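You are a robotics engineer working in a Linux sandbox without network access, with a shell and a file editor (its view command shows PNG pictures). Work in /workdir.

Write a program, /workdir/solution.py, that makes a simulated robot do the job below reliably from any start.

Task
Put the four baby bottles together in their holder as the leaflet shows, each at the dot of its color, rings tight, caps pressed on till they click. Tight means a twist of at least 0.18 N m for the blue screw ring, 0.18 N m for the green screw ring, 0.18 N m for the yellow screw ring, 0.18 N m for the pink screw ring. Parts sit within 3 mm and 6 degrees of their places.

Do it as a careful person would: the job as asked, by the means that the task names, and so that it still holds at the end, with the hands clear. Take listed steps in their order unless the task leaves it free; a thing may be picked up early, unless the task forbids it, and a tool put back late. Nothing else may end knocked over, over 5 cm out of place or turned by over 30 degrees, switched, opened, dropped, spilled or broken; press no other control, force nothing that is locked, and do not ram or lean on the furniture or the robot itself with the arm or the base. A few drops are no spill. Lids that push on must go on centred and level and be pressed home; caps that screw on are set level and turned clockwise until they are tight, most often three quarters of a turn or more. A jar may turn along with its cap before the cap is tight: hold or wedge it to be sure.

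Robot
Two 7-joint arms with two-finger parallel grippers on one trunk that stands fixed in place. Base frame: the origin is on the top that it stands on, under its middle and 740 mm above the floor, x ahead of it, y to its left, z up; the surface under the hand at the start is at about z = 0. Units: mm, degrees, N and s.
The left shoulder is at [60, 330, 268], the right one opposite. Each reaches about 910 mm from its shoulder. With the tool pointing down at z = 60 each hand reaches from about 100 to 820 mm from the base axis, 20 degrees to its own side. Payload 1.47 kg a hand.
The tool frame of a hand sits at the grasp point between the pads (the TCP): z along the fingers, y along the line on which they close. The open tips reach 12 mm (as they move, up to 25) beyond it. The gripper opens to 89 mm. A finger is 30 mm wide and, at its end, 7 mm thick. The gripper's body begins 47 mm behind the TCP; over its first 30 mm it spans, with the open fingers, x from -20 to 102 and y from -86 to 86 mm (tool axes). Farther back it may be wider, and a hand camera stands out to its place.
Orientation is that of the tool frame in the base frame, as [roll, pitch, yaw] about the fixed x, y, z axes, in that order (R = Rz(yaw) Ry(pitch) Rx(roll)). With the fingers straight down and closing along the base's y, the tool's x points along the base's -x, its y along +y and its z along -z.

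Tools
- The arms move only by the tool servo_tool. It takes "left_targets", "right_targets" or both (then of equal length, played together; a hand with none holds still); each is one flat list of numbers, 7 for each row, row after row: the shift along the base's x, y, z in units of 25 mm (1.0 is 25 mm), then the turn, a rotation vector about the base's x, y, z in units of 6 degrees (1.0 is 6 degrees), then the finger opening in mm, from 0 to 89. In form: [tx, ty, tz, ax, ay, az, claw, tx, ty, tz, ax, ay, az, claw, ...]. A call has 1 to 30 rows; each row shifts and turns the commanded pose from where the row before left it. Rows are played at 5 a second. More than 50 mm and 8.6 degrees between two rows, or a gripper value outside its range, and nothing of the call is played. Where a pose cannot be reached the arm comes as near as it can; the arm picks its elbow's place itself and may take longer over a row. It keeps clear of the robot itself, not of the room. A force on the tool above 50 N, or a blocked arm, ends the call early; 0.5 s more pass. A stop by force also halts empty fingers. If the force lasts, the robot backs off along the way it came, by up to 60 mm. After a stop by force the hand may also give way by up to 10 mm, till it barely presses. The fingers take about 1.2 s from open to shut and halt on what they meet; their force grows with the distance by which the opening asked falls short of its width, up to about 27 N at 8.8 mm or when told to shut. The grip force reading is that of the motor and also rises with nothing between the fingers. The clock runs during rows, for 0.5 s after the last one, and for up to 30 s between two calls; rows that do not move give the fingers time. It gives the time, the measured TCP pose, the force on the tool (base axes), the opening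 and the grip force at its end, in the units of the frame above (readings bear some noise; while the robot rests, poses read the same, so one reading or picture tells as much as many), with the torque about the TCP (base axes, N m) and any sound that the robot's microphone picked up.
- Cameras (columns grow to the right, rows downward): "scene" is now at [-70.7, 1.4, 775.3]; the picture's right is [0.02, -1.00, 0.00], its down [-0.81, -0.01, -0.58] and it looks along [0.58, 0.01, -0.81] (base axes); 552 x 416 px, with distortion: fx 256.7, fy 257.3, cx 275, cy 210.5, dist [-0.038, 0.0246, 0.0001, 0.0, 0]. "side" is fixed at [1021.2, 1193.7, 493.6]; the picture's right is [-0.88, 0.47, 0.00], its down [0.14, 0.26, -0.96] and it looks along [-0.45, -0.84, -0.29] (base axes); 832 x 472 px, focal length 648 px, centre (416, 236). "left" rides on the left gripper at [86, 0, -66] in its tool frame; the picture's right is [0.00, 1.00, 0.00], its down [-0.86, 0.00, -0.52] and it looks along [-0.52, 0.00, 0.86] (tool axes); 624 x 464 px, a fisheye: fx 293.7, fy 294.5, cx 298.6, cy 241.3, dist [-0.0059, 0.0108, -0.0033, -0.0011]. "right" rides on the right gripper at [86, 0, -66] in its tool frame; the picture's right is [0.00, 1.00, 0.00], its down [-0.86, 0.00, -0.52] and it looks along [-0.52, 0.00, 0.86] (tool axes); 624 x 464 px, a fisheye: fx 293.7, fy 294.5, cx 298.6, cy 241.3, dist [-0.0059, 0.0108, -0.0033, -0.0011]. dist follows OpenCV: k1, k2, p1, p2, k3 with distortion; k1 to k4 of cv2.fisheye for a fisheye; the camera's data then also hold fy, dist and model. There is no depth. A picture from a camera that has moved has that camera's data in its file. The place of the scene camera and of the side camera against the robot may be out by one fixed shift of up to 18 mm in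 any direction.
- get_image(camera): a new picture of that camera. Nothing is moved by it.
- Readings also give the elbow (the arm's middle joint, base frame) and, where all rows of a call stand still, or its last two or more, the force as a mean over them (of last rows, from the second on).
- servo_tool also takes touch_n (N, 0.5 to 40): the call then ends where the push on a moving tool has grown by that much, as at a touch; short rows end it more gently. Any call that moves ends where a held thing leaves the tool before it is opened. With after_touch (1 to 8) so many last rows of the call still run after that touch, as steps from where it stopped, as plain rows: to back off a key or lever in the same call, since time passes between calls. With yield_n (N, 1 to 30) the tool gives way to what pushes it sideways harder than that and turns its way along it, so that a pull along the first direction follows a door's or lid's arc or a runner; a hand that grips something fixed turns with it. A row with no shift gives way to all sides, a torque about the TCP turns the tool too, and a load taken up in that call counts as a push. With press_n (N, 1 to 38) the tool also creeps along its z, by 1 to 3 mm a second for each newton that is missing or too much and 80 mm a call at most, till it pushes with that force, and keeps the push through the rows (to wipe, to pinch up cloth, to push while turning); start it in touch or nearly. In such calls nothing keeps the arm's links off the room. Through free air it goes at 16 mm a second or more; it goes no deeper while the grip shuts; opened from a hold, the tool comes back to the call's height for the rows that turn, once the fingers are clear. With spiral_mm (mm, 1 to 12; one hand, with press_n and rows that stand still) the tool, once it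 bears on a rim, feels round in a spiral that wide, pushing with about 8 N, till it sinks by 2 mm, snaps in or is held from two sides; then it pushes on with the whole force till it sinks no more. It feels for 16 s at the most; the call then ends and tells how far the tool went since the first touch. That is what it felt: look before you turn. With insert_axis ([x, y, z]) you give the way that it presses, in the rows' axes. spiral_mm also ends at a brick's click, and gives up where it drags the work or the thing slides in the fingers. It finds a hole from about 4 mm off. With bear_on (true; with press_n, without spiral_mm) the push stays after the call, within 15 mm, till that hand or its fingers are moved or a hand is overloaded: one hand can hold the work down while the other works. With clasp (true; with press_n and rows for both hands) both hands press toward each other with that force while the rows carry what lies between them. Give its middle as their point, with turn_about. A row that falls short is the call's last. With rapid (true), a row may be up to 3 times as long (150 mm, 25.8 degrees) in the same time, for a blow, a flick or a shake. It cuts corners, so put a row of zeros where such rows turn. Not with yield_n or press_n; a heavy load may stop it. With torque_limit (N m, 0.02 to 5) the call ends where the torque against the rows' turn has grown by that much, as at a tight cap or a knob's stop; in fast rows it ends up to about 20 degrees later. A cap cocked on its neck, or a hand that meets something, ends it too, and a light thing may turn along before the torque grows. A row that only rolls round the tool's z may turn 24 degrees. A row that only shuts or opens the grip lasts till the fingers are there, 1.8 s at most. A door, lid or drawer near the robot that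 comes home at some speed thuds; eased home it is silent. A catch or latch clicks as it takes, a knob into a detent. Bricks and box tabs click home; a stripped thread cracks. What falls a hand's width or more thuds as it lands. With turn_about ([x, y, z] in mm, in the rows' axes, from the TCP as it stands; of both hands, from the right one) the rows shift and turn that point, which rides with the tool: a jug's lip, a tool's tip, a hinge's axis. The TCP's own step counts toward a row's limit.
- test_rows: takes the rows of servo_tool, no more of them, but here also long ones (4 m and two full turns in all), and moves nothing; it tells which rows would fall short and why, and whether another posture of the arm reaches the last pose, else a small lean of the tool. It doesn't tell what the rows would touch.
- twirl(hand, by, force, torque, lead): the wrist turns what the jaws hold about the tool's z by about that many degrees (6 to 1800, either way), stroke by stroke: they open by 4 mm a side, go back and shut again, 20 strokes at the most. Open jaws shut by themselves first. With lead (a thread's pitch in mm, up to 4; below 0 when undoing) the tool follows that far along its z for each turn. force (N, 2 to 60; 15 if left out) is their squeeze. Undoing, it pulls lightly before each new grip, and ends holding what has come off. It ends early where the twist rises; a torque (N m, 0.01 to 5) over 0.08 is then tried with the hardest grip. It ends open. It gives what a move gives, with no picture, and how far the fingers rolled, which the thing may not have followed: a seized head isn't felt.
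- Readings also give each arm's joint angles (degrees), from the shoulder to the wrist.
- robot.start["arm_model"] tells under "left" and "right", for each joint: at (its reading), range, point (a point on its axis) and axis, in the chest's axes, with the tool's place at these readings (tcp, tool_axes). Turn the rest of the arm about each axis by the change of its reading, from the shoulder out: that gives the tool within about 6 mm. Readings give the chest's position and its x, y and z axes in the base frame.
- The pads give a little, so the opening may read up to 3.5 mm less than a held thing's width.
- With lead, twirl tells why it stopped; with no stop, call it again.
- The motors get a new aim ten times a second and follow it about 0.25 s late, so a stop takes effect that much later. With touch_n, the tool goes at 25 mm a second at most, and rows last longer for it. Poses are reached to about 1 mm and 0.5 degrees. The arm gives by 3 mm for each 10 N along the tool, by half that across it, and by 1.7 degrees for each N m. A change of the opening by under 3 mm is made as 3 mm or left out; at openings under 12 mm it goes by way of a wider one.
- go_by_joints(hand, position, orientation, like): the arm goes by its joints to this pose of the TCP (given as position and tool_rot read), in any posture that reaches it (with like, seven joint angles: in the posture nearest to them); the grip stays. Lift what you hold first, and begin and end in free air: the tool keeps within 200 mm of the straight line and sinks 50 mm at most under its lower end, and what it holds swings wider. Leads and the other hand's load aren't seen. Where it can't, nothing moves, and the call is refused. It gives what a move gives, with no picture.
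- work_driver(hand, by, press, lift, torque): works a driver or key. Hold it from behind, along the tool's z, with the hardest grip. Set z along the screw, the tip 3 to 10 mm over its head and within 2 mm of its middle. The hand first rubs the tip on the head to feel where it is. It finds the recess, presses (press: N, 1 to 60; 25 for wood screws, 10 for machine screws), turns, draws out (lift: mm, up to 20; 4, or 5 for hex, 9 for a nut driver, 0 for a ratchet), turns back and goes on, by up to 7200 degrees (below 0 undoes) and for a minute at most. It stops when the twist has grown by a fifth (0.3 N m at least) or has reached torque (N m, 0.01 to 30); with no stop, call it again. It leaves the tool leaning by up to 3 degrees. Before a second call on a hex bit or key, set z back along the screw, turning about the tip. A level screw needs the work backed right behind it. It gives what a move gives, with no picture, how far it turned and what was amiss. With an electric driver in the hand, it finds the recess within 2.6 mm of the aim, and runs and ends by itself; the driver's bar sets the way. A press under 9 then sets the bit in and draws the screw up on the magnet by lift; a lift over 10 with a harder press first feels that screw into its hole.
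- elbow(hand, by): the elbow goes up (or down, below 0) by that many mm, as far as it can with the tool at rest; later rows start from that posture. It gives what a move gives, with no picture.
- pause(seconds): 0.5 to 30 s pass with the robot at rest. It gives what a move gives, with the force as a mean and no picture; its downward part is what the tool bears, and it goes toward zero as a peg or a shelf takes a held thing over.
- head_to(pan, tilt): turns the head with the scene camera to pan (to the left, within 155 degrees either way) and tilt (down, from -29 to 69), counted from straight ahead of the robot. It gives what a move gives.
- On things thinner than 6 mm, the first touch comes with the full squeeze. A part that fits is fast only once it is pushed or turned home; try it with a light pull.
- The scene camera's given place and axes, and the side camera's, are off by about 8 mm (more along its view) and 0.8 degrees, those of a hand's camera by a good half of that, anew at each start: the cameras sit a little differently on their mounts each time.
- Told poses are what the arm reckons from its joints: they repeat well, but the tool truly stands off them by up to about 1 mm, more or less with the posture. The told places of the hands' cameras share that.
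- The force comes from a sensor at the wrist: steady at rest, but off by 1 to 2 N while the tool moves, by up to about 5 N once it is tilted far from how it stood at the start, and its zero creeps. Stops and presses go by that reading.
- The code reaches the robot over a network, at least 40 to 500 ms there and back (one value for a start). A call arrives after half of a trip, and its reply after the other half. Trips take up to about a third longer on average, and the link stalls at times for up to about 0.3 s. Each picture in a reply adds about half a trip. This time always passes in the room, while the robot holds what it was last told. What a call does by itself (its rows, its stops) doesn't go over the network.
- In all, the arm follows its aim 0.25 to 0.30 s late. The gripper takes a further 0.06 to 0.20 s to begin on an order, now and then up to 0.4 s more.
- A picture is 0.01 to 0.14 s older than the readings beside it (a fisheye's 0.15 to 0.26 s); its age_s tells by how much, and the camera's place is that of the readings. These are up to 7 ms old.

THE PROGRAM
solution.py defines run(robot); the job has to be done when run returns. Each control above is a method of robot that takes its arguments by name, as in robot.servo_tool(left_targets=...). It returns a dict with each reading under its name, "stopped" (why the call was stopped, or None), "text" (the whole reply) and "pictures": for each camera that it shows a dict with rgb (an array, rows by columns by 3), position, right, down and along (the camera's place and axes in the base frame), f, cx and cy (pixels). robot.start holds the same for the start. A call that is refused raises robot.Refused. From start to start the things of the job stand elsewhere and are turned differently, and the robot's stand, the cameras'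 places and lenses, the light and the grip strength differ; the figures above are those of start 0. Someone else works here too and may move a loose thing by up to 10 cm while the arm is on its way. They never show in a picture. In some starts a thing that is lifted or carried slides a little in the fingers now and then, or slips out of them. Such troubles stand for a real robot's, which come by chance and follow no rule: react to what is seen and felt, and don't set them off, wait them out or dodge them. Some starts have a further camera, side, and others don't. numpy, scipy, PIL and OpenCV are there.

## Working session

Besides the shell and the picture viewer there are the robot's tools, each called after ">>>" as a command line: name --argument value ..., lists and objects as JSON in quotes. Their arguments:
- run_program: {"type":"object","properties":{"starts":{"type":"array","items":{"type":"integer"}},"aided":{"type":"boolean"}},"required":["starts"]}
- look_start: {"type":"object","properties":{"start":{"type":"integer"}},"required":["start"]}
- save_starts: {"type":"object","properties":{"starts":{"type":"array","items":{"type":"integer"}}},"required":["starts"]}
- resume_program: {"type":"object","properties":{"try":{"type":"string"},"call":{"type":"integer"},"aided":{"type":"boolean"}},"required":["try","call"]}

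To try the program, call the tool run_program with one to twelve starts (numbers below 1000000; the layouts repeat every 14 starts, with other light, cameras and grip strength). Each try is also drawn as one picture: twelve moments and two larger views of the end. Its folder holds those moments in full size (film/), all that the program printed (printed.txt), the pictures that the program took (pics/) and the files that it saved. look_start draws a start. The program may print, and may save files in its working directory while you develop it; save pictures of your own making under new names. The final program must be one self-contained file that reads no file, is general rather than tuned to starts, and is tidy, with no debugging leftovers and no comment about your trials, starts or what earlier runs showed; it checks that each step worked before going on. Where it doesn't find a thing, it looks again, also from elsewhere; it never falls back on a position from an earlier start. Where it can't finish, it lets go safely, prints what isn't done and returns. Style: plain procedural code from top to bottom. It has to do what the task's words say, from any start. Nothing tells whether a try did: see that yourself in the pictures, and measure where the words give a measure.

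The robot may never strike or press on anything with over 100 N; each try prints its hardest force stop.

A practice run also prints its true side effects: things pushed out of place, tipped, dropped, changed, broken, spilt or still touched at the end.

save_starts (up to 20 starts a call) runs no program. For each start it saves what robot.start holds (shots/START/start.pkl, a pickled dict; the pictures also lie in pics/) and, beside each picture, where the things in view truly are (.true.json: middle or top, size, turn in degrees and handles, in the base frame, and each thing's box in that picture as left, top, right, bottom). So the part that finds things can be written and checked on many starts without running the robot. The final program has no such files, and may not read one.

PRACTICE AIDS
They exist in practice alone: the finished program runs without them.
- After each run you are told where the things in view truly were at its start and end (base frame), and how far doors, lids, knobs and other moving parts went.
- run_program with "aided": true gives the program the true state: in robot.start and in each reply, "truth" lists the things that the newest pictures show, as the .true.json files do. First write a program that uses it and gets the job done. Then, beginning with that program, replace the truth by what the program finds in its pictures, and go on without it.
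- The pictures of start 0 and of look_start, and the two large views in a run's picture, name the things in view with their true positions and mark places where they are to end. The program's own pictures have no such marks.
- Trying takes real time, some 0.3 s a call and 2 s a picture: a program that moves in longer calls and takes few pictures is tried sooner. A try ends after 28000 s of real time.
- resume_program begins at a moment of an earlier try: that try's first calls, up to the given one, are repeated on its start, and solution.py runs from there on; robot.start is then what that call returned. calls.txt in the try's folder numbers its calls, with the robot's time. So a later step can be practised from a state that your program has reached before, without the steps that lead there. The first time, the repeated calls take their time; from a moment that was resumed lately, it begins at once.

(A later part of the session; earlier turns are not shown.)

```bash
cd /workdir; cat src/job.py
```

```text
# ---------------------------------------------------------------- finding the holder and the parts

def dot_rows(view, order):
    """Sets of dots that lie in a row as the holder's do, each as {number in the row: (pixel, place)}."""
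    found = view.setdefault("dots", None) or dots(view)
    view["dots"] = found
    for first, last in itertools.combinations(range(4), 2):
        for (_, one), (_, other) in itertools.product(found[order[first]], found[order[last]]):
            if abs(apart(one, other) / (last - first) - DOT_PITCH) < 5.0:
                places = one + np.outer(np.arange(4) - first, other - one) / (last - first)
                yield {k: dot for k in range(4) for dot in found[order[k]] if apart(dot[1], places[k]) < 4.0}


def wells_from(view, row):
    """The four wells and the bearing from them to their dots, reckoned from the dot nearest to the camera."""
    angle = bearing(row[min(row)][1] - row[max(row)][1]) - 90.0
    nearest = min(row, key=lambda k: apart(row[k][1], view["eye"]))
    places = row[nearest][1] + np.outer(nearest - np.arange(4), at(DOT_PITCH * heading(angle + 90.0), 0.0))
    return places - at(DOT_TO_WELL * heading(angle), 0.0), wrap(angle)


def spot_holder(view):
    """Note where the holder is and, the first time, the order of its colours; returns the dots seen."""
    if "order" not in state:
        options = [(np.mean([fit(view, "well", place, 4.0)[1] for place in wells_from(view, row)[0]]), order)
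                   for order in itertools.permutations(COLOURS) for row in list(dot_rows(view, order))[:1] if len(row) == 4]
        if not options or max(options)[0] < 0.5:
            return None
        state["order"] = max(options)[1]
    row = max(dot_rows(view, state["order"]), key=len, default={})
    if len(row) < 3:
        return None
    state["wells"], state["facing"] = wells_from(view, row)
    return row


def well(colour):
    return state["wells"][state["order"].index(colour)]


def survey():
    """Yield views of the table from one place after another."""
    for hand, radius, angle in (("left", 400, -8), ("right", 380, -10), ("right", 500, 28), ("left", 500, -30),
                                ("right", 340, 45), ("left", 340, -45), ("right", 520, 0), ("left", 460, 10)):
        state["grip"][hand] = OPEN
        try:
            park(OTHER[hand])
            travel(hand, around(hand, radius, angle, PARK_Z), 0.0)
        except Trouble:
            withdraw()
        state["views"].append(look(hand))
        yield state["views"][-1]


def find_holder():
    if not any(spot_holder(view) for view in survey()):
        raise Trouble("the holder was not found")


def calibrate(hand):
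    """Find how the camera really sits on the hand, from the holder's dots seen from three sides."""
    park(OTHER[hand])
    for _ in range(3):
        facing, seen = state["facing"], []
        middle = state["wells"].mean(0)[:2] + 41.0 * heading(facing) + SIDE[hand] * 40.0 * heading(facing + 90.0)
        for z, yaw in ((240.0, 60.0), (240.0, -60.0), (280.0, 0.0), (150.0, 0.0)):
            travel(hand, within(hand, at(middle, z), 260.0, 620.0), facing + yaw)
            view = look(hand)
            seen += [(view, k, pixel) for k, (pixel, _) in (spot_holder(view) or {}).items()]

        def misses(guess):
            places = at(guess[6:8], DOT_Z) - np.outer(np.arange(4), at(DOT_PITCH * heading(guess[8] + 90.0), 0.0))
            off = [project(mounted(view, guess[:6]), places[k]) - pixel for view, k, pixel in seen]
            return np.concatenate([*off, guess[:3] * 0.04, guess[3:6] * 0.3])

        if len(seen) >= 12:
            first = state["wells"][0][:2] + DOT_TO_WELL * heading(state["facing"])
            best = least_squares(misses, np.r_[np.zeros(6), first, state["facing"]])
            if best.fun[:-6].std() < 0.7:
                state["mount"][hand] = best.x[:6]
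                return
        else:
            find_holder()
    raise Trouble(f"the {hand} camera could not be calibrated")


def tint_of(kind, colour):
    return {"tube": "white", "nipple": "cream"}.get(kind, colour)


def loose(place):
    """Whether a part could be waiting at this place."""
    return (apart(state["wells"], place).min() > 55.0 and min(apart(SHOULDER[hand], place) for hand in HANDS) < REACH)


def sightings(kind, colour):
    """Yield places where the part may stand: first from the latest views, the clearest first, then from new ones."""
    tint, latest = tint_of(kind, colour), list(state["views"])[::-1]
    for least, views in ((0.8, latest), (0.5, latest), (0.5, survey())):
        for view in views:
            if (kind, tint) not in view["hits"]:
                view["hits"][kind, tint] = search(view, kind, tint)
            hits = [(min(score, 0.85) + score / 10 - apart(place, well(colour)) / 2000.0, place)
                    for score, place in view["hits"][kind, tint] if score > least and loose(place)]
            for _, place in sorted(hits, key=lambda hit: -hit[0]):
                if all(other != kind or apart(place, gone) > 30.0 for other, gone in view["gone"]):
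                    yield place


def forget(kind, place):
    """The views taken so far are out of date at this place."""
    for view in state["views"]:
        view["gone"].append((kind, place))


def clear_yaw(hand, place, wish, low):
    """The yaw nearest to the wish that suits the wrist and, for a low grip, keeps the gripper off the bottles."""
    def merit(yaw):
        x, y = ((state["wells"] - place) @ upright(yaw))[:, :2].T
        gaps = np.hypot(np.maximum(np.abs(x - 41.0) - 61.0, 0.0), np.maximum(np.abs(y) - 86.0, 0.0))
        return low * min(gaps.min(), 50.0) - abs(wrap(yaw - wish)) / 10.0

    least, most = yaw_range(hand, place)
    more = 0.0 if cramped(hand, place) else 40.0
    return max(np.arange(least - more, most + more, 2.0), key=merit)


def close_look(hand, kind, guesses, yaw):
    """Look at the part from just above it; returns the guess of its foot that both views bear out best, or None."""
    part = PARTS[kind]
    above = within(hand, guesses[0][0] + (part["height"] + tip(part["wide"]) + 12.0) * UP)
    move(hand, above, upright(yaw), step=10.0, rest=1, touch_n=6.0)
    view = look(hand)
    fits = [(*fit(view, kind, guess, 3.0), guess, before) for guess, before in guesses]
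    place, score, *_ = max(fits, key=lambda item: item[1] + item[3] - apart(item[0], item[2]) / 10.0 + item[0][2] / 100.0)
    return place if score > 0.6 else None


def hover(hand, kind, colour, place, wish):
    """Look for the part near the place, and go just above it; returns its foot, or None."""
    part, tint = PARTS[kind], tint_of(kind, colour)
    state["grip"][hand] = part["wide"]
    for _ in range(4):
        yaw = clear_yaw(hand, place, wish, part["depth"] < 60)
        travel(hand, at(place[:2] - 20.0 * heading(yaw), part["hover"]), yaw, work=place)
        view = look(hand)
        state["views"].append(view)
        spot_holder(view)
        hits = [(score if tint in COLOURS else min(score, 0.8) - apart(spot, place) / 1000.0, spot)
                for score, spot in search(view, kind, tint, 130.0, place) if score > 0.55 and loose(spot)]
        if not hits:
            return None
        spot = max(hits, key=lambda hit: hit[0])[1]
        if apart(spot, place) < 15.0:
            foot = close_look(hand, kind, fit_heights(view, kind, spot), yaw)
            if foot is not None:
                return foot
        if not reaches(hand, spot):
            return None
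        place = spot
    return None


def overlook(hand, colour, z=SAFE_Z):
    """A view from above this well, wherever the holder now is, and the yaw for work there."""
    for _ in range(3):
        park(OTHER[hand])
        place = well(colour)
        least, most = yaw_range(hand, place)
        yaw = np.clip(state["facing"], least + 5.0, most - 5.0)
        travel(hand, at(place[:2] - 30.0 * heading(yaw), z), yaw, z, place)
        view = look(hand)
        if not spot_holder(view):
            if holding():
                travel(hand, within(hand, at(place[:2] - 30.0 * heading(yaw), PARK_Z), 260.0, 620.0), yaw)
                spot_holder(look(hand))
            else:
                find_holder()
        elif apart(well(colour), place) < 12.0:
            return view, yaw
    raise Trouble("the holder is not in sight")


def on_top(view, kind, colour, level="seat"):
    """Where this kind of part shows as the topmost one in the well, or None."""
    if kind == "well":
        place, score = fit(view, kind, at(well(colour), PLATE_Z), 3.0)
        return place if score > 0.7 else None
    under = PARTS[kind]["under"]
    place, score = fit(view, kind, at(well(colour), PARTS[kind][level]), 3.0)
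    rival = fit(view, under, at(well(colour), PARTS[under]["seat"] if under in PARTS else PLATE_Z), 3.0)[1]
    return place if score > max(0.7, rival - 0.2) else None


# ---------------------------------------------------------------- handling the parts

def width(kind):
    return 2.0 * max(WALLS[kind])[0]


def take(hand, kind, foot, least, most):
    """Shut the fingers on the part and note how it sits in them; they open again unless they hold something that wide."""
    wide, gap = state["grip"][hand], fingers(hand, PARTS[kind]["shut"])
    position, rotation = pose(hand)
    before, state["held"] = state["held"], {"hand": hand, "kind": kind, "gap": gap, "lean": 0.0, **free_spot(hand),
                                            "foot": (foot - position) @ rotation * [1.0, 0.0, 1.0]}
    if holding() and least < gap < most:
        state["tried"] = []
        return True
    state["held"] = before
    fingers(hand, wide)
    return False


def pick(hand, kind, place):
    part = PARTS[kind]
    goal = within(hand, place + part["depth"] * UP)
    if kind == "tube":
        sink(hand, goal - 3.0 * UP, 3.0, 7.0)
        felt = reading(hand, "position")[2]
        move(hand, at(goal, felt + 0.8))
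        blocked = abs(felt - goal[2]) > 2.5
    else:
        blocked = sink(hand, goal, 6.0)
    if blocked or not take(hand, kind, place, part["gap"] - 4.2, part["gap"] + 4.2):
        raise Trouble(f"the fingers did not get round the {kind}")
    state["held"].update(origin=place, yaw=bearing(pose(hand)[1][:, 0]))
    forget(kind, place)
    rise(hand, part["carry"])


def let_go():
    hand, gap = state["held"]["hand"], state["held"]["gap"]
    state["held"], state["left at"] = None, reading(hand, "position")
    fingers(hand, gap + 14.0)
    rise(hand, SAFE_Z)


def put_back():
    """Set the held part down at its resting place."""
    held = state["held"]
    hand, rotation = held["hand"], upright(held["yaw"], held["lean"])
    goal = held["origin"] - rotation @ held["foot"]
    above = at(goal, PARTS[held["kind"]]["carry"])
    travel(hand, above, held["yaw"], work=held["origin"])
    tilt_to(hand, above, rotation)
    sink(hand, goal - 8.0 * UP, 3.0, 18.0)
    let_go()
    state["views"].append(look(hand))


def free_spot(hand):
    """A resting place on the table beyond the holder, and the yaw along the holder with which the hand leans clear."""
    ahead = (state["facing"] + 90.0) % 180.0 - 90.0
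    return {"origin": at(state["wells"].mean(0)[:2] + 112.0 * heading(ahead), 0.0), "yaw": ahead - SIDE[hand] * 90.0}


def withdraw():
    """After trouble, get the hands up and clear, with what they still hold."""
    if not holding():
        state["held"] = None
    for hand in HANDS:
        state["aim"][hand] = pose(hand)
        if carrying(hand):
            rise(hand, PARTS[state["held"]["kind"]]["carry"])
        elif reading(hand, "position")[2] < SAFE_Z - 10.0:
            if reading(hand, "grasp_force") > 1.0 and reading(hand, "finger_gap") > 5.0:
                fingers(hand, min(reading(hand, "finger_gap") + 12.0, OPEN))
            rise(hand, SAFE_Z)


def hand_for(place, colour):
    """The hand that best reaches this place and, if possible, the well; the other one makes way."""
    hand = min(HANDS, key=lambda h: (not reaches(h, place), not reaches(h, well(colour)), cramped(h, place),
                                     cramped(h, well(colour)), apart(SHOULDER[h], place)))
    park(OTHER[hand])
    return hand


def fetch(kind, colour, wish):
    """Find a part that stands as it should and take it up; False if there is none."""
    for place in itertools.islice(sightings(kind, colour), 6):
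        hand = hand_for(place, colour)
        forget(kind, place)
        seen = hover(hand, kind, colour, place, wish)
        if seen is not None:
            pick(hand, kind, seen)
            return True
        forget(kind, place)
    return False


# ---------------------------------------------------------------- standing a fallen part up

def stack_tops():
    """The height of what stands in each well."""
    unders = [PARTS[state["next"][colour]]["under"] if state["next"][colour] else "cap" for colour in state["order"]]
    return np.array([PARTS[under]["seat"] + PARTS[under]["height"] if under in PARTS else WELL_Z for under in unders])


def landing_spots(kind, middle, span, step):
    """Places near the middle on which such a part may have landed: table, boards, empty wells, bottles that wait for it."""
    level = grid(at(middle, 0.0), span, step)
    gaps = apart(level[:, None], state["wells"])
    spots = [level[gaps[:, stack_tops() > WELL_Z].min(1, initial=np.inf) > 35.0] + PLATE_Z / 2 * UP]
    for gap, colour in zip(gaps.T, state["order"]):
        if state["next"][colour] == kind:
            spots.append(level[gap < 42.0] + (WELL_Z if kind == "bottle" else PARTS[kind]["meet"]) * UP)
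    spots = np.concatenate(spots)
    return spots[np.min([apart(spots, SHOULDER[hand]) for hand in HANDS], 0) < REACH]


def inspect(kind, colour, place):
    """Look at a place from three sides; returns the likeliest poses of the part there as (score, middle, axis, views)."""
    hand, views = min(HANDS, key=lambda h: abs(apart(SHOULDER[h], place) - 450.0)), []
    park(OTHER[hand])
    state["grip"][hand] = OPEN
    outward, holder = bearing(place - SHOULDER[hand]), state["wells"].mean(0)[:2]
    offset = place[:2] - 20.0 * heading(outward) - holder
    z = SAFE_Z if abs(offset @ heading(state["facing"])) < 140.0 else 260.0
    above = within(hand, at(holder + unit(offset) * min(np.linalg.norm(offset), 400.0), z), 340.0, 660.0)
    travel(hand, above, outward - 65.0, z)
    for yaw in (-65.0, 0.0, 65.0):
        roll(hand, outward + yaw)
        views.append(look(hand))
        spot_holder(views[-1])
    return [(*hit, views) for hit in search_fallen(views, kind, tint_of(kind, colour), landing_spots(kind, place, 70.0, 2.5))]


def fallen_sightings(kind, colour):
    """Yield places where the part may lie: where it left the hand, then those that new views suggest."""
    if state["left at"] is not None:
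        yield state["left at"]
    for view in survey():
        hits = search_fallen([view], kind, tint_of(kind, colour), landing_spots(kind, view["eye"], 280.0, 3.5))
< truncated lines 336-361 >
...iddle)
                  if score > 0.8 and loose(place) and apart(place, middle) > 35.0]
    return np.array(found)


def hand_balls(positions, rotations, gap):
    """Centres and radii of the balls that fill the hand in each of these poses, the fingertips last."""
    fingertips = [(x, y * (gap / 2 + 4.0), tip(gap - 14.0) - 4.0, 4.0) for y in (-1.0, 1.0) for x in (-11.0, 11.0)]
    balls = np.array(HAND + fingertips)
    return positions[:, None] + balls[:, :3] @ rotations.transpose(0, 2, 1), balls[:, 3]


def clearance(centres, radii, floor, things):
    """How far each set of balls keeps off the floor and off the cylinders."""
    gaps = np.maximum(centres[..., 2:] - things[:, 3], apart(centres[:, :, None], things) - things[:, 2]).min(2)
    return (np.minimum(gaps, centres[..., 2] - floor) - radii).min(1)


def grips(kind, middle, axis):
    """Tool poses for grips across the part from above or aslant, and how far each lies off the best hold."""
    choices = np.meshgrid(np.arange(36), np.radians(np.arange(-175.0, 181.0, 5.0)), np.arange(0.0, 28.0, 3.0), WAISTS[kind])
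    rolls, leans, backs, heights = (values.reshape(-1, 1) for values in choices)
    closing = spokes(36)[rolls[:, 0], :2] @ np.linalg.svd([axis])[2][1:]
    pointing = np.sin(leans) * np.cross(axis, closing) - np.cos(leans) * axis
    positions = middle + (heights - PARTS[kind]["height"] / 2) * axis - backs * pointing
    rotations = np.stack([np.cross(closing, pointing), closing, pointing], -1)
    fit_for_use = (pointing[:, 2] < -0.5) & (np.abs(closing[:, 2]) < 0.7)
    return positions[fit_for_use], rotations[fit_for_use], (backs + (WAISTS[kind][0] - heights) / 3.0)[fit_for_use, 0]


def lean_for(rotations, axis):
    """The tool's lean at which a part that is gripped in this way stands upright, from -160 to 200 degrees."""
    return wrap(np.degrees(np.arctan2(rotations[..., 0] @ axis, -rotations[..., 2] @ axis)) - 20.0) + 20.0


def plan_grip(hand, kind, middle, axis, things):
    """The pose for a grip that is clear of all else, has not failed before, and lets the part be stood up best."""
    positions, rotations, off = grips(kind, middle, axis)
    centres, radii = hand_balls(positions, rotations, width(kind) + 14.0)
    floor = middle[2] - rest_height(kind, axis[2])[0]
    clear = np.min([clearance(centres - back * rotations[:, None, :, 2], radii, floor, things) for back in (0.0, 40.0)], 0)
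    lean = lean_for(rotations, axis)
    tilt = np.abs(lean - np.clip(lean, *LEANS))
    if kind in ("ring", "cap"):
        tilt = np.minimum(tilt, 40.0 + 0.3 * np.abs(lean - 180.0) + 100.0 * (lean < PASSING[0]))
    slant = np.degrees(np.arccos(np.minimum(-rotations[:, 2, 2], 1.0)))
    least, most = yaw_range(hand, middle)
    wrist = np.abs(wrap(bearing(rotations[..., 0].T) - (least + most) / 2))
    twisted = wrist > (most - least) / 2 + (0.0 if cramped(hand, middle) else 70.0)
    merit = (30.0 * np.minimum(clear, 2.0) - tilt - 0.3 * slant - 5.0 * np.maximum(slant - 35.0, 0.0)
             - 50.0 * np.abs(rotations[:, 2, 1]) - 0.5 * off - 0.02 * wrist - 500.0 * twisted)
    for position, rotation in state["tried"]:
        failed = hand_balls(position[None], rotation[None], width(kind) + 14.0)[0][0]
        fingertips = np.linalg.norm(centres[:, -4:, None] - failed[-4:], axis=-1).min(2).mean(1)
        merit -= 8.0 * np.maximum(12.0 - fingertips, 0.0) + np.maximum(60.0 - np.linalg.norm(centres[:, 3] - failed[3], axis=-1), 0.0)
    return positions[merit.argmax()], rotations[merit.argmax()]


def pick_fallen(hand, kind, middle, axis, things):
    """Take the part as it rests; returns the tool's lean at which it would stand upright."""
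    part = PARTS[kind]
    goal, rotation = plan_grip(hand, kind, middle, axis, things)
    state["tried"].append((goal, rotation))
    start = goal - 40.0 * rotation[:, 2]
    state["grip"][hand] = width(kind) + 14.0
    travel(hand, at(start, SAFE_Z + 20.0), bearing(rotation[:, 0]), work=middle)
    tilt_to(hand, at(start, SAFE_Z + 20.0), rotation)
    if sink(hand, start, 4.0) or move(hand, goal, rotation, step=3.0, rest=1, touch_n=4.0):
        move(hand, reading(hand, "position") - rotation[:, 2], rotation)
    position, rotation = pose(hand)
    if np.linalg.norm(position - goal) > 14.0 or not take(hand, kind, middle - part["height"] / 2 * axis, part["gap"] - 7.0, width(kind) + 3.0):
        move(hand, position - 40.0 * rotation[:, 2], rotation, step=10.0)
        raise Trouble(f"the fingers did not get round the fallen {kind}")
    state["held"]["lean"] = np.clip(lean_for(rotation, axis), *LEANS)
    move(hand, at(position, part["carry"]), rotation, step=20.0)
    return lean_for(rotation, axis)


def turn_over(lean):
    """Pass a ring or cap that is held from below to the other hand, which takes it from its top."""
    giver, kind, foot = (state["held"][key] for key in ("hand", "kind", "foot"))
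    taker, part = OTHER[giver], PARTS[kind]
    across, yaws = np.array([0.0, SIDE[taker], 0.0]), {giver: 90.0 * SIDE[taker], taker: 0.0}
    offered, facing = upright(yaws[giver], lean - 90.0), turn([-yaws[giver], 0.0, 0.0]) @ upright(0.0)
    travel(giver, MEETING - 100.0 * across, yaws[giver], MEETING[2])
    move(giver, MEETING - offered @ foot, offered, rest=2)
    place = reading(giver, "position") + pose(giver)[1] @ foot
    state["grip"][taker] = part["wide"] + 6.0
    travel(taker, place + 200.0 * across, 0.0, MEETING[2])
    move(taker, place + 110.0 * across, facing, rest=1)
    move(taker, place + part["depth"] * across, facing, step=5.0, rest=1, touch_n=6.0)
    near = np.linalg.norm(reading(taker, "position") - place) < part["depth"] + 6.0
    if near and take(taker, kind, place, part["gap"] - 7.0, width(kind) + 3.0):
        fingers(giver, part["wide"] + 6.0)
    for hand in (taker, giver) if state["held"]["hand"] == giver else (giver, taker):
        position, rotation = pose(hand)
        move(hand, position - 80.0 * rotation[:, 2], rotation, step=15.0)
        move(hand, MEETING + [0.0, 170.0 * SIDE[hand], 0.0], upright(yaws[hand]))
    park(OTHER[state["held"]["hand"]])


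def recover(kind, colour, wish):
    """Find a part that has fallen, stand it up on the free spot and take it from there. A tube is kept as it is gripped."""
    for _ in range(4):
        middle, axis, views = find_fallen(kind, colour)
        hand, state["left at"] = hand_for(middle, colour), middle
        if axis[2] > 0.985 and apart(state["wells"], middle).min() > 70.0 and len(state["tried"]) % 2 == 0:
            state["tried"].append(pose(hand))
            seen = hover(hand, kind, colour, at(middle, PLATE_Z), wish)
            if seen is not None:
                return pick(hand, kind, seen)
        lean = pick_fallen(hand, kind, middle, axis, obstacles(views, middle))
        if kind == "tube" and abs(lean - state["held"]["lean"]) < 4.0:
            return None
        if kind in ("ring", "cap") and lean > PASSING[0] - 3.0:
            turn_over(lean)
        put_back()
    raise Trouble(f"the {kind} could not be stood up")


# ---------------------------------------------------------------- putting the bottles together

def lower(hand, kind, goal):
    """Lower the held part till it bears, feeling to each side if it stops early; returns how far it stays short."""
    bottom = goal - (0.0 if kind == "nipple" else SLIDE) * UP
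    if not sink(hand, goal + 4.0 * UP, 12.0 if kind in ("bottle", "ring") else 4.0):
        sink(hand, bottom, 5.0, 0.0 if kind in ("bottle", "ring") else 30.0)
    for aside in (*2.0 * spokes(4), np.zeros(3)):
        z = reading(hand, "position")[2]
        if z < goal[2] + 3.0 or kind in ("bottle", "nipple"):
            break
        move(hand, at(goal + aside, z + 3.0), state["aim"][hand][1], rest=1)
        sink(hand, bottom + aside, 5.0, 30.0)
    return reading(hand, "position")[2] - goal[2]


def set_on(colour):
    """Set the held part on what stands in this well, and let go."""
    hand, kind = state["held"]["hand"], state["held"]["kind"]
    part = PARTS[kind]
    view, yaw = overlook(hand, colour, part["carry"])
    target = on_top(view, part["under"], colour)
    if target is None:
        raise Trouble(f"the place for the {kind} does not show")
    rotation = upright(state["held"]["yaw"] if state["held"]["lean"] > 20.0 else yaw, state["held"]["lean"])
    by_flange = kind == "tube" and state["held"]["gap"] > 30.0
    goal = at(target, part["meet"] + FLANGE_DROP * by_flange) - rotation @ state["held"]["foot"]
    tilt_to(hand, at(goal, reading(hand, "position")[2]), rotation)
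    move(hand, goal + part["lead"] * UP, rotation, step=15.0, rest=1)
    short = lower(hand, kind, goal)
    if short > SLIDE:
        raise Trouble(f"the {kind} met something {short:.0f} mm over its place")
    let_go()


def press_home(hand, kind, axis, yaw):
    """Push a tube or a cap home with the shut fingertips."""
    part = PARTS[kind]
    home = part["seat"] + part["height"] + tip(0.0)
    fingers(hand, 0.0)
    move(hand, at(axis, home + 12.0), upright(yaw), step=15.0, rest=2)
    zero = reading(hand, "ft_force")[2]
    sink(hand, at(axis, home - 4.0), 4.0, 10.0)
    position = at(axis, reading(hand, "position")[2])
    press(hand, position, yaw, FIRM, zero)
    z = reading(hand, "position")[2]
    ease(hand, position, yaw)
    rise(hand, SAFE_Z)
    if z > home + 1.0 or (kind == "cap" and not any("snap" in sound for sound in state["heard"])):
        raise Trouble(f"the {kind} did not go home")


def regrip(hand, axis, z, yaw):
    """Open, roll back to this yaw and take the ring by its upper step, the fingertips just over its ledge."""
    fingers(hand, 58.0)
    roll(hand, yaw)
    for _ in range(4):
        if move(hand, at(axis, z), upright(yaw), step=5.0, rest=1, touch_n=10.0):
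            break
        gap = fingers(hand, 0.0)
        if abs(gap - RING_STEP) < 2.5:
            return z
        fingers(hand, 58.0)
        z += 2.0 if gap > RING_STEP else -3.0
    raise Trouble("the fingers did not close on the ring")


def stroke(hand, position, yaw, end, force, zero):
    """Push the gripped ring down and turn it from one yaw to the other; returns why it stopped and how far it sank."""
    position = press(hand, position, yaw, force, zero)
    before = reading(hand, "position")[2]
    angles = np.linspace(0.0, end - yaw, int(abs(end - yaw) / 8.0) + 2)[1:]
    path = [loaded(hand, position + THREAD * angle / 360.0 * UP, yaw + angle, force) for angle in angles]
    stopped = play(hand, path, torque_limit=TWIST)
    z = reading(hand, "position")[2]
    if not stopped:
        ease(hand, at(position, z), end)
    return stopped, before - z


def screw_ring(hand, colour, axis):
    """Turn the ring down till it is tight. The push keeps the bottle from turning along."""
    least, most = yaw_range(hand, axis)
    tight = PARTS["ring"]["seat"] + LEDGE_GRIP
    state["grip"][hand] = 58.0
    move(hand, at(axis, SAFE_Z - 20.0), step=15.0, rest=2)
    zero = reading(hand, "ft_force")[2]
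    for _ in range(int(1200.0 / (most - least))):
        z = regrip(hand, axis, state["ring"][colour] + LEDGE_GRIP, most)
        last = z - THREAD * (most - least) / 360.0 < tight + 1.5
        stopped, sunk = stroke(hand, at(axis, z), most, least, FIRM if last else 20.0, zero)
        state["ring"][colour] = z - sunk - LEDGE_GRIP
        if stopped and "torque" in stopped and z - sunk < tight + 2.0:
            fingers(hand, 58.0)
            rise(hand, SAFE_Z)
            return
    raise Trouble("the ring did not come tight")


def fasten(hand, kind, colour):
    """See that the part is on its bottle and make it fast; False if it is not there."""
    if not reaches(hand, well(colour)) or (kind in ("tube", "ring", "cap") and apart(SHOULDER[hand], well(colour)) > STRONG):
        hand = OTHER[hand]
    state["grip"][hand] = max(state["grip"][hand], 58.0)
    view, yaw = overlook(hand, colour)
    axis = on_top(view, kind, colour, "seat" if kind == "nipple" else "meet")
    if axis is not None and kind == "ring":
        screw_ring(hand, colour, axis)
    if axis is not None and kind in ("tube", "cap"):
        press_home(hand, kind, axis, yaw)
    return axis is not None


def bring(kind, colour, wish):
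    """Get the part into a hand that reaches its well, if need be by way of the free spot."""
    for _ in range(2):
        if state["left at"] is not None or not fetch(kind, colour, wish):
            recover(kind, colour, wish)
        hand = state["held"]["hand"]
        if reaches(hand, well(colour)):
            return
        state["held"]["origin"] = free_spot(hand)["origin"]
        put_back()
    raise Trouble(f"no hand gets the {kind} to the {colour} well")


def empty_hands():
    withdraw()
    if holding():
        put_back()


def mount(kind, colour):
    """Fetch one part, set it on its bottle and make it fast, trying again after trouble; returns what went wrong, or None."""
    state["heard"], state["tried"], state["left at"], hand, placed, wrong = [], [], None, None, False, []
    while len(wrong) < 12 and wrong.count(f"the {kind} was not found") < 2:
        try:
            if wrong:
                withdraw()
            if holding() and len(wrong) % 2 == 0:
                put_back()
            if holding() or not placed:
                if not holding():
                    bring(kind, colour, 40.0 * (len(wrong) // 2))
                hand, placed = state["held"]["hand"], True
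                state["ring"][colour] = PARTS["ring"]["meet"]
                set_on(colour)
            placed = fasten(hand, kind, colour)
            if placed:
                return None
            wrong.append(f"the {kind} does not show on its bottle")
        except (Trouble, state["robot"].Refused) as trouble:
            wrong.append(str(trouble))
    empty_hands()
    return wrong[-1]


def assemble():
    find_holder()
    for hand in HANDS[::-1]:
        calibrate(hand)
    for kind, following in zip(PARTS, [*PARTS, None][1:]):
        for number in (3, 0, 2, 1):
            colour = state["order"][number]
            if state["next"][colour] == kind:
                wrong = mount(kind, colour)
                if wrong:
                    print(f"{colour} bottle: {wrong}")
                else:
                    state["next"][colour] = following


def stand_clear():
    empty_hands()
    for hand in HANDS:
        park(hand)


def run(robot):
    state.update(robot=robot, last=robot.start, model=robot.start["arm_model"], held=None, next=dict.fromkeys(COLOURS, "bottle"), ring={})
    for hand in HANDS:
        state["grip"][hand], state["aim"][hand] = OPEN, pose(hand)
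    for step in (assemble, stand_clear):
        try:
            step()
        except (Trouble, robot.Refused) as trouble:
            print(f"stopped: {trouble}")
    for colour, kind in state["next"].items():
        if kind:
            print(f"not done: the {colour} bottle, from its {kind} on")
```

```bash
cd /workdir; sed -n 330,365p src/job.py; cat src/vision.py src/fallen.py
```

```text
def fallen_sightings(kind, colour):
    """Yield places where the part may lie: where it left the hand, then those that new views suggest."""
    if state["left at"] is not None:
        yield state["left at"]
    for view in survey():
        hits = search_fallen([view], kind, tint_of(kind, colour), landing_spots(kind, view["eye"], 280.0, 3.5))
        yield from (place for score, place, _ in hits[:3] if score > 0.62)


def find_fallen(kind, colour):
    """The middle and the axis of the part, however it rests, and the views that show it."""
    best, seen = (LIKELY,), []
    for place in fallen_sightings(kind, colour):
        if all(apart(place, other) > 40.0 for other in seen):
            seen.append(place)
            try:
                best = max([best, *inspect(kind, colour, place)], key=lambda item: item[0])
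            except Trouble:
                withdraw()
        if best[0] > (LIKELY if place is state["left at"] and not state["tried"] else CERTAIN):
            break
    if len(best) == 1:
        raise Trouble(f"the {kind} was not found")
    return best[1:]


def obstacles(views, middle):
    """Upright cylinders (x, y, radius, top) that fill the holder and what else stands round a fallen part."""
    found = [(*place[:2], radius, top) for place, stack in zip(state["wells"], stack_tops())
             for radius, top in ((55.0, PLATE_Z), (33.0, WELL_Z), (27.5, stack))]
    for view, (kind, tint) in itertools.product(views, sorted({(kind, tint_of(kind, c)) for kind in PARTS for c in COLOURS})):
        found += [(*place[:2], width(kind) / 2, place[2] + PARTS[kind]["height"]) for score, place in search(view, kind, tint, 160.0, middle)
                  if score > 0.8 and loose(place) and apart(place, middle) > 35.0]
    return np.array(found)


# ---------------------------------------------------------------- seeing

def mounted(view, mount):
    """The view with its camera shifted (mm) and turned (degrees) along the camera's own axes."""
    told = view["told"]
    axes = Rotation.from_matrix(np.stack([told["right"], told["down"], told["along"]], 1)).as_matrix()
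    return dict(view, eye=told["position"] + axes @ mount[:3], axes=axes @ turn(mount[3:]))


def develop(picture, mount):
    """A hand camera's picture with its tints and its field of edges (directions doubled, contrast evened out)."""
    light = np.log(cv2.GaussianBlur(picture["rgb"].astype(np.float32), (0, 0), 0.8) + 4.0)
    red, green, blue = np.moveaxis(light, -1, 0)
    chroma = red - (green + blue) / 2 + 0.866j * (green - blue)
    palest = light.min(-1)
    grey = chroma[palest >= np.percentile(palest, 75)]
    white = np.median(grey.real) + 1j * np.median(grey.imag)
    hue, depth = (np.angle(chroma - white, deg=True) + 60) % 360 - 60, np.abs(chroma - white)
    tints = {name: ((hue >= a) & (hue <= b) & (depth >= c) & (depth <= d) & (light.max(-1) > 3.3)).astype(np.uint8)
             for name, (a, b, c, d) in TINTS.items()}
    light = np.dstack([light.mean(-1), chroma.real, chroma.imag]).astype(np.float32)
    slope = cv2.Scharr(light, -1, 1, 0) + 1j * cv2.Scharr(light, -1, 0, 1)
    edges = (slope ** 2) @ np.array([1.0, 0.5, 0.5], np.float32)
    edges /= cv2.GaussianBlur(np.abs(edges), (0, 0), 2.0) + 3.0 * np.median(np.abs(edges[palest >= np.median(palest)]))
    return mounted({"told": picture, "tints": tints, "depth": depth, "gone": [], "hits": {}, "edges": np.dstack([edges.real, edges.imag])}, mount)


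def look(hand):
    picture = state["robot"].get_image(camera=hand)["pictures"][hand]
    return develop(picture, state["mount"].get(hand, np.zeros(6)))


def project(view, points):
    """Pixels of points given in the base frame."""
    lens = view["told"]
    x, y, z = np.moveaxis((points - view["eye"]) @ view["axes"], -1, 0)
    radial = np.hypot(x, y) + 1e-9
    angle = np.arctan2(radial, z)
    scale = angle * np.polyval([*lens["dist"][::-1], 1.0], angle ** 2) / radial
    return np.stack([lens["cx"] + lens["f"] * x * scale, lens["cy"] + lens["fy"] * y * scale], -1)


def unproject(view, pixels, z):
    """Points at the given height that show at these pixels."""
    lens = view["told"]
    x, y = (pixels[..., 0] - lens["cx"]) / lens["f"], (pixels[..., 1] - lens["cy"]) / lens["fy"]
    angle = radial = np.hypot(x, y) + 1e-9
    for _ in range(4):
        angle = radial / np.polyval([*lens["dist"][::-1], 1.0], angle ** 2)
    rays = np.stack([x / radial * np.sin(angle), y / radial * np.sin(angle), np.cos(angle)], -1) @ view["axes"].T
    return view["eye"] + rays * ((z - view["eye"][2]) / np.minimum(rays[..., 2:], -1e-3))


def sample(image, pixels):
    return np.concatenate([cv2.remap(image, pixels[first:first + 30000].astype(np.float32), None, cv2.INTER_LINEAR)
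                           for first in range(0, len(pixels), 30000)])


def spokes(count):
    return np.vstack([heading(np.arange(count) * 360.0 / count), np.zeros(count)]).T


def outlines(view, kind, places, count):
    """Points on the edges of an upright thing at each of the places, and the edges' directions there."""
    outward, offsets = spokes(count), places - view["eye"]
    points = []
    for circles in EDGES[kind]:
        radii, heights = np.array(circles, float).T
        outer = (((offsets @ outward.T)[..., None] + radii) / (-offsets[:, 2, None, None] - heights)).argmax(-1)
        points.append(places[:, None] + radii[outer, None] * outward + heights[outer, None] * UP)
    return np.concatenate(points, 1), np.tile(np.cross(UP, outward), (len(points), 1))


def follows(view, points, along):
    """How well the picture's edges follow each set of points in its directions: 0 by chance, over 1 at best."""
    pixels = project(view, points)
    run = (project(view, points + 0.1 * along) - pixels) @ np.array([1.0, 1j])
    edges = sample(view["edges"], pixels) @ np.array([1.0, 1j])
    return -(edges * (run.conj() / (np.abs(run) + 1e-9)) ** 2).real.mean(1)


def match(view, kind, places, count=48):
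    return follows(view, *outlines(view, kind, places, count))


def tinted(view, kind, tint, places):
    """The share of a thing at each of the places that has this tint."""
    radius, height = SKIN[kind]
    return sample(view["tints"][tint], project(view, places[:, None] + radius * spokes(10) + height * UP)).mean(1)


def grid(middle, span, step):
    steps = np.arange(-(span // step), span // step + 1) * step
    return middle + np.stack(np.meshgrid(steps, steps, [0.0]), -1).reshape(-1, 3)


def fit(view, kind, near, span):
    """The level place near the given one that a thing fits best, and how well."""
    for step in (1.0, 0.2):
        places = grid(near, span, step)
        scores = match(view, kind, places)
        near, span = places[scores.argmax()], 1.1
    return near, scores.max()


def filled(view, kind, tint, place):
    """How well the tint fills the outline of a thing at this place and keeps within it, from 0 to 1."""
    pixels = project(view, outlines(view, kind, place[None], 48)[0][0, :48])
    middle = (pixels.min(0) + pixels.max(0)) / 2
    sizes = np.array([0.2, 0.5, 0.82, 1.25])[:, None, None]
    core, half, brim, beyond = sample(view["tints"][tint], middle + sizes * (pixels - middle)).mean(1)
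    inside = brim if kind in ("ring", "bottle") else brim * (core + half) / 2
    return np.sqrt(inside) * (1.0 - beyond if tint in COLOURS else 1.0)


def search(view, kind, tint, span=450.0, near=None):
    """The likeliest places of a thing that stands on a board, as (score, place), the best first."""
    step = (view["eye"][2] - PLATE_Z - SKIN[kind][1]) / 130.0
    places = grid(at(view["eye"] if near is None else near, PLATE_Z + (3.0 if kind == "tube" else 0)), span, step)
    places = places[tinted(view, kind, tint, places) > 0.45]
    found = []
    if len(places):
        scores = match(view, kind, places, count=16)
        while len(found) < 12 and scores.max() > 0.3:
            place, score = fit(view, kind, places[scores.argmax()], step)
            found.append((score * filled(view, kind, tint, place), place))
            scores[np.linalg.norm(places - place, axis=1) < 20.0] = 0.0
    return sorted(found, key=lambda item: -item[0])


def fit_heights(view, kind, near):
    """Like fit, once for a foot on a board and once for one on the table; the thing stays on the line of sight."""
    middle = near + SKIN[kind][1] * UP - view["eye"]
    return [fit(view, kind, near - middle * drop / middle[2], 3.0) for drop in ((0.0,) if kind == "tube" else (0.0, PLATE_Z))]


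def dots(view):
    """Pixel and place of everything that looks like a dot on the holder, by colour."""
    found = {colour: [] for colour in COLOURS}
    for colour in COLOURS:
        count, labels, stats, _ = cv2.connectedComponentsWithStats(view["tints"][colour])
        for label in np.flatnonzero((stats[:, 4] > 20) & (stats[:, 4] < 4000)):
            rows, columns = np.nonzero(labels == label)
            weights = view["depth"][rows, columns]
            core = weights > 0.55 * np.percentile(weights, 80)
            pixels = np.stack([columns, rows], 1)
            radii = 2 * np.sqrt(np.abs(np.linalg.eigvalsh(np.cov(unproject(view, pixels[core], DOT_Z)[:, :2].T))))
            if np.all(np.abs(radii - DOT_RADIUS) < 1.5):
                pixel = np.average(pixels, 0, weights)
                found[colour].append((pixel, unproject(view, pixel, DOT_Z)))
    return found


# ---------------------------------------------------------------- seeing a part that has fallen

def unit(vectors):
    return vectors / (np.linalg.norm(vectors, axis=-1, keepdims=True) + 1e-9)


def edge_marks(kind, across, up):
    """Points on a part's rims and on its outline for an eye in this direction, and the edges' directions there."""
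    corners, points, along = np.array(WALLS[kind], float), [], []
    for before, corner, after in zip(np.roll(corners, 1, 0), corners, np.roll(corners, -1, 0)):
        outward = spokes(1 + int(corner[0] * 6.0))
        bend = wrap(bearing(after - corner) - bearing(corner - before))
        faces = [higher * across * outward[:, 0] - wider * up for wider, higher in (corner - before, after - corner)]
        outward = outward[(corner[0] > 0.0) & (bend > 0.0) & ((bend > 45.0) | (faces[0] * faces[1] <= 0.0))]
        points += [corner[0] * outward + corner[1] * UP]
        along += [np.cross(UP, outward)]
        wider, higher = after - corner
        if abs(wider * up) < abs(higher * across) and corner[0] + after[0] > 0.0:
            shares = np.arange(0.5, np.hypot(wider, higher))[:, None] / np.hypot(wider, higher)
            for side in (-1.0, 1.0):
                outward = at(heading(side * np.degrees(np.arccos(wider * up / (higher * across)))), 0.0)
                points += [corner[0] * outward + corner[1] * UP + shares * (wider * outward + higher * UP)]
                along += [np.tile(unit(wider * outward + higher * UP), (len(shares), 1))]
    return np.concatenate(points), np.concatenate(along)


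@functools.cache
def contours(kind):
    """The edge marks that the part itself does not hide, from its middle, for an eye 0, 2, ... 180 degrees off its axis."""
    wall = cv2.fillPoly(np.zeros((420, 130), np.uint8), [(np.array(WALLS[kind]) * 4 + [0, 8]).astype(np.int32)], 1)
    wall, table = cv2.erode(wall, np.ones((5, 5))), []
    for up, across in heading(np.arange(0.0, 181.0, 2.0)).T:
        points, along = edge_marks(kind, across, up)
        rays = points[:, None] + np.outer(np.arange(1.0, 110.0, 0.5), [across, 0.0, up])
        hidden = sample(wall, np.stack([apart(rays, np.zeros(2)) * 4, rays[..., 2] * 4 + 8], -1)).any(1)
        shown = np.flatnonzero(~hidden | (kind == "cap" and up < 0.6))
        shown = shown[np.linspace(0, len(shown) - 1, 96).astype(int)]
        table.append((points[shown] - PARTS[kind]["height"] / 2 * UP, along[shown]))
    return np.array(table)


def contour(view, kind, middles, axes, stride=1):
    """Points on the visible edges of a part with each of these middles and axes, and the edges' directions."""
    sights = unit(view["eye"] - middles)
    sideways = unit(np.cross(axes, sights))
    frames = np.stack([np.cross(sideways, axes), sideways, axes], 1)
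    angles = np.degrees(np.arccos((axes * sights).sum(1)))
    marks = contours(kind)[np.rint(angles / 2.0).astype(int), :, ::stride] @ frames[:, None]
    return middles[:, None] + marks[:, 0], marks[:, 1]


def rest_height(kind, up):
    """How high a part's middle lies over its lowest point, by the upward share of its axis."""
    radii, heights = np.array(WALLS[kind]).T
    return (np.outer(np.sqrt(np.abs(1.0 - up ** 2)), radii) - np.outer(up, heights - PARTS[kind]["height"] / 2)).max(1)


def refine(views, kind, tint, middle, axis):
    """The pose near the given one that the views bear out best, one of three being allowed to be hidden."""
    nudges = np.array(list(itertools.product((0.0, -1.0, 1.0), repeat=5)))
    sight, floor = middle - np.mean([view["eye"] for view in views], 0), middle[2] - rest_height(kind, axis[2])
    for step in (3.0, 3.0, 3.0, 2.0, 2.0, 1.5, 1.0, 1.0, 0.5):
        middles = middle + step * nudges[:, :3] @ [[1.0, 0.0, 0.0], [0.0, 1.0, 0.0], sight / sight[2]]
        axes = unit(axis + 2.0 * step / max(PARTS[kind]["height"], 40.0) * nudges[:, 3:] @ np.linalg.svd([axis])[2][1:])
        scores = np.sort([follows(view, *contour(view, kind, middles, axes)) for view in views], 0)
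        scores = np.average(scores, 0, [0.5, 1.0, 1.0][-len(views):])
        lowest = middles[:, 2] - rest_height(kind, axes[:, 2])
        scores -= 0.05 * (np.maximum(-1.0 - lowest, 0.0) + np.maximum(lowest - floor - 7.0, 0.0))
        middle, axis = middles[scores.argmax()], axes[scores.argmax()]
    radius, height = SKIN[kind]
    skin = middle + (height - PARTS[kind]["height"] / 2) * axis + radius * spokes(12)[:, :2] @ np.linalg.svd([axis])[2][1:]
    share = max(sample(view["tints"][tint], project(view, skin[None])).mean() for view in views)
    return scores.max() * np.sqrt(min(share + 0.2, 1.0)) / np.interp(axis[2] ** 2, (0.0, 1.0), MATCHES[kind]), middle, axis


def search_fallen(views, kind, tint, spots):
    """The likeliest poses of a part that rests in any way on one of the spots, as (score, middle, axis), the best first."""
    found, best = [], []
    tint, core = ("pale", 2.0) if kind == "tube" else (tint, SKIN[kind][0])
    for view, tilt in itertools.product(views, RESTS[kind]):
        up, across = heading(tilt)
        places = spots + rest_height(kind, up) * UP
        likely = sample(view["tints"][tint], project(view, places[:, None] + core * spokes(6))).mean(1) > 0.4
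        if kind == "tube":
            busy = cv2.blur(np.linalg.norm(view["edges"], axis=-1), (15, 15))
            likely &= sample(busy, project(view, places[:, None] + SKIN[kind][0] * spokes(6))).mean(1) > 0.3
        places = places[likely]
        for axis in across * spokes(1 + int(across * max(PARTS[kind]["height"], 40.0) * 0.6)) + up * UP if len(places) else ():
            scores = follows(view, *contour(view, kind, places, np.tile(axis, (len(places), 1)), 3))
            found += [(scores[k], places[k], axis) for k in np.argsort(-scores)[:20]]
    for _, middle, axis in sorted(found, key=lambda item: -item[0]):
        if len(best) < 30 and all(np.linalg.norm(middle - other) > 12.0 or axis @ way < 0.85 for other, way in best):
            best.append((middle, axis))
    return sorted((refine(views, kind, tint, *guess) for guess in best), key=lambda item: -item[0])
```

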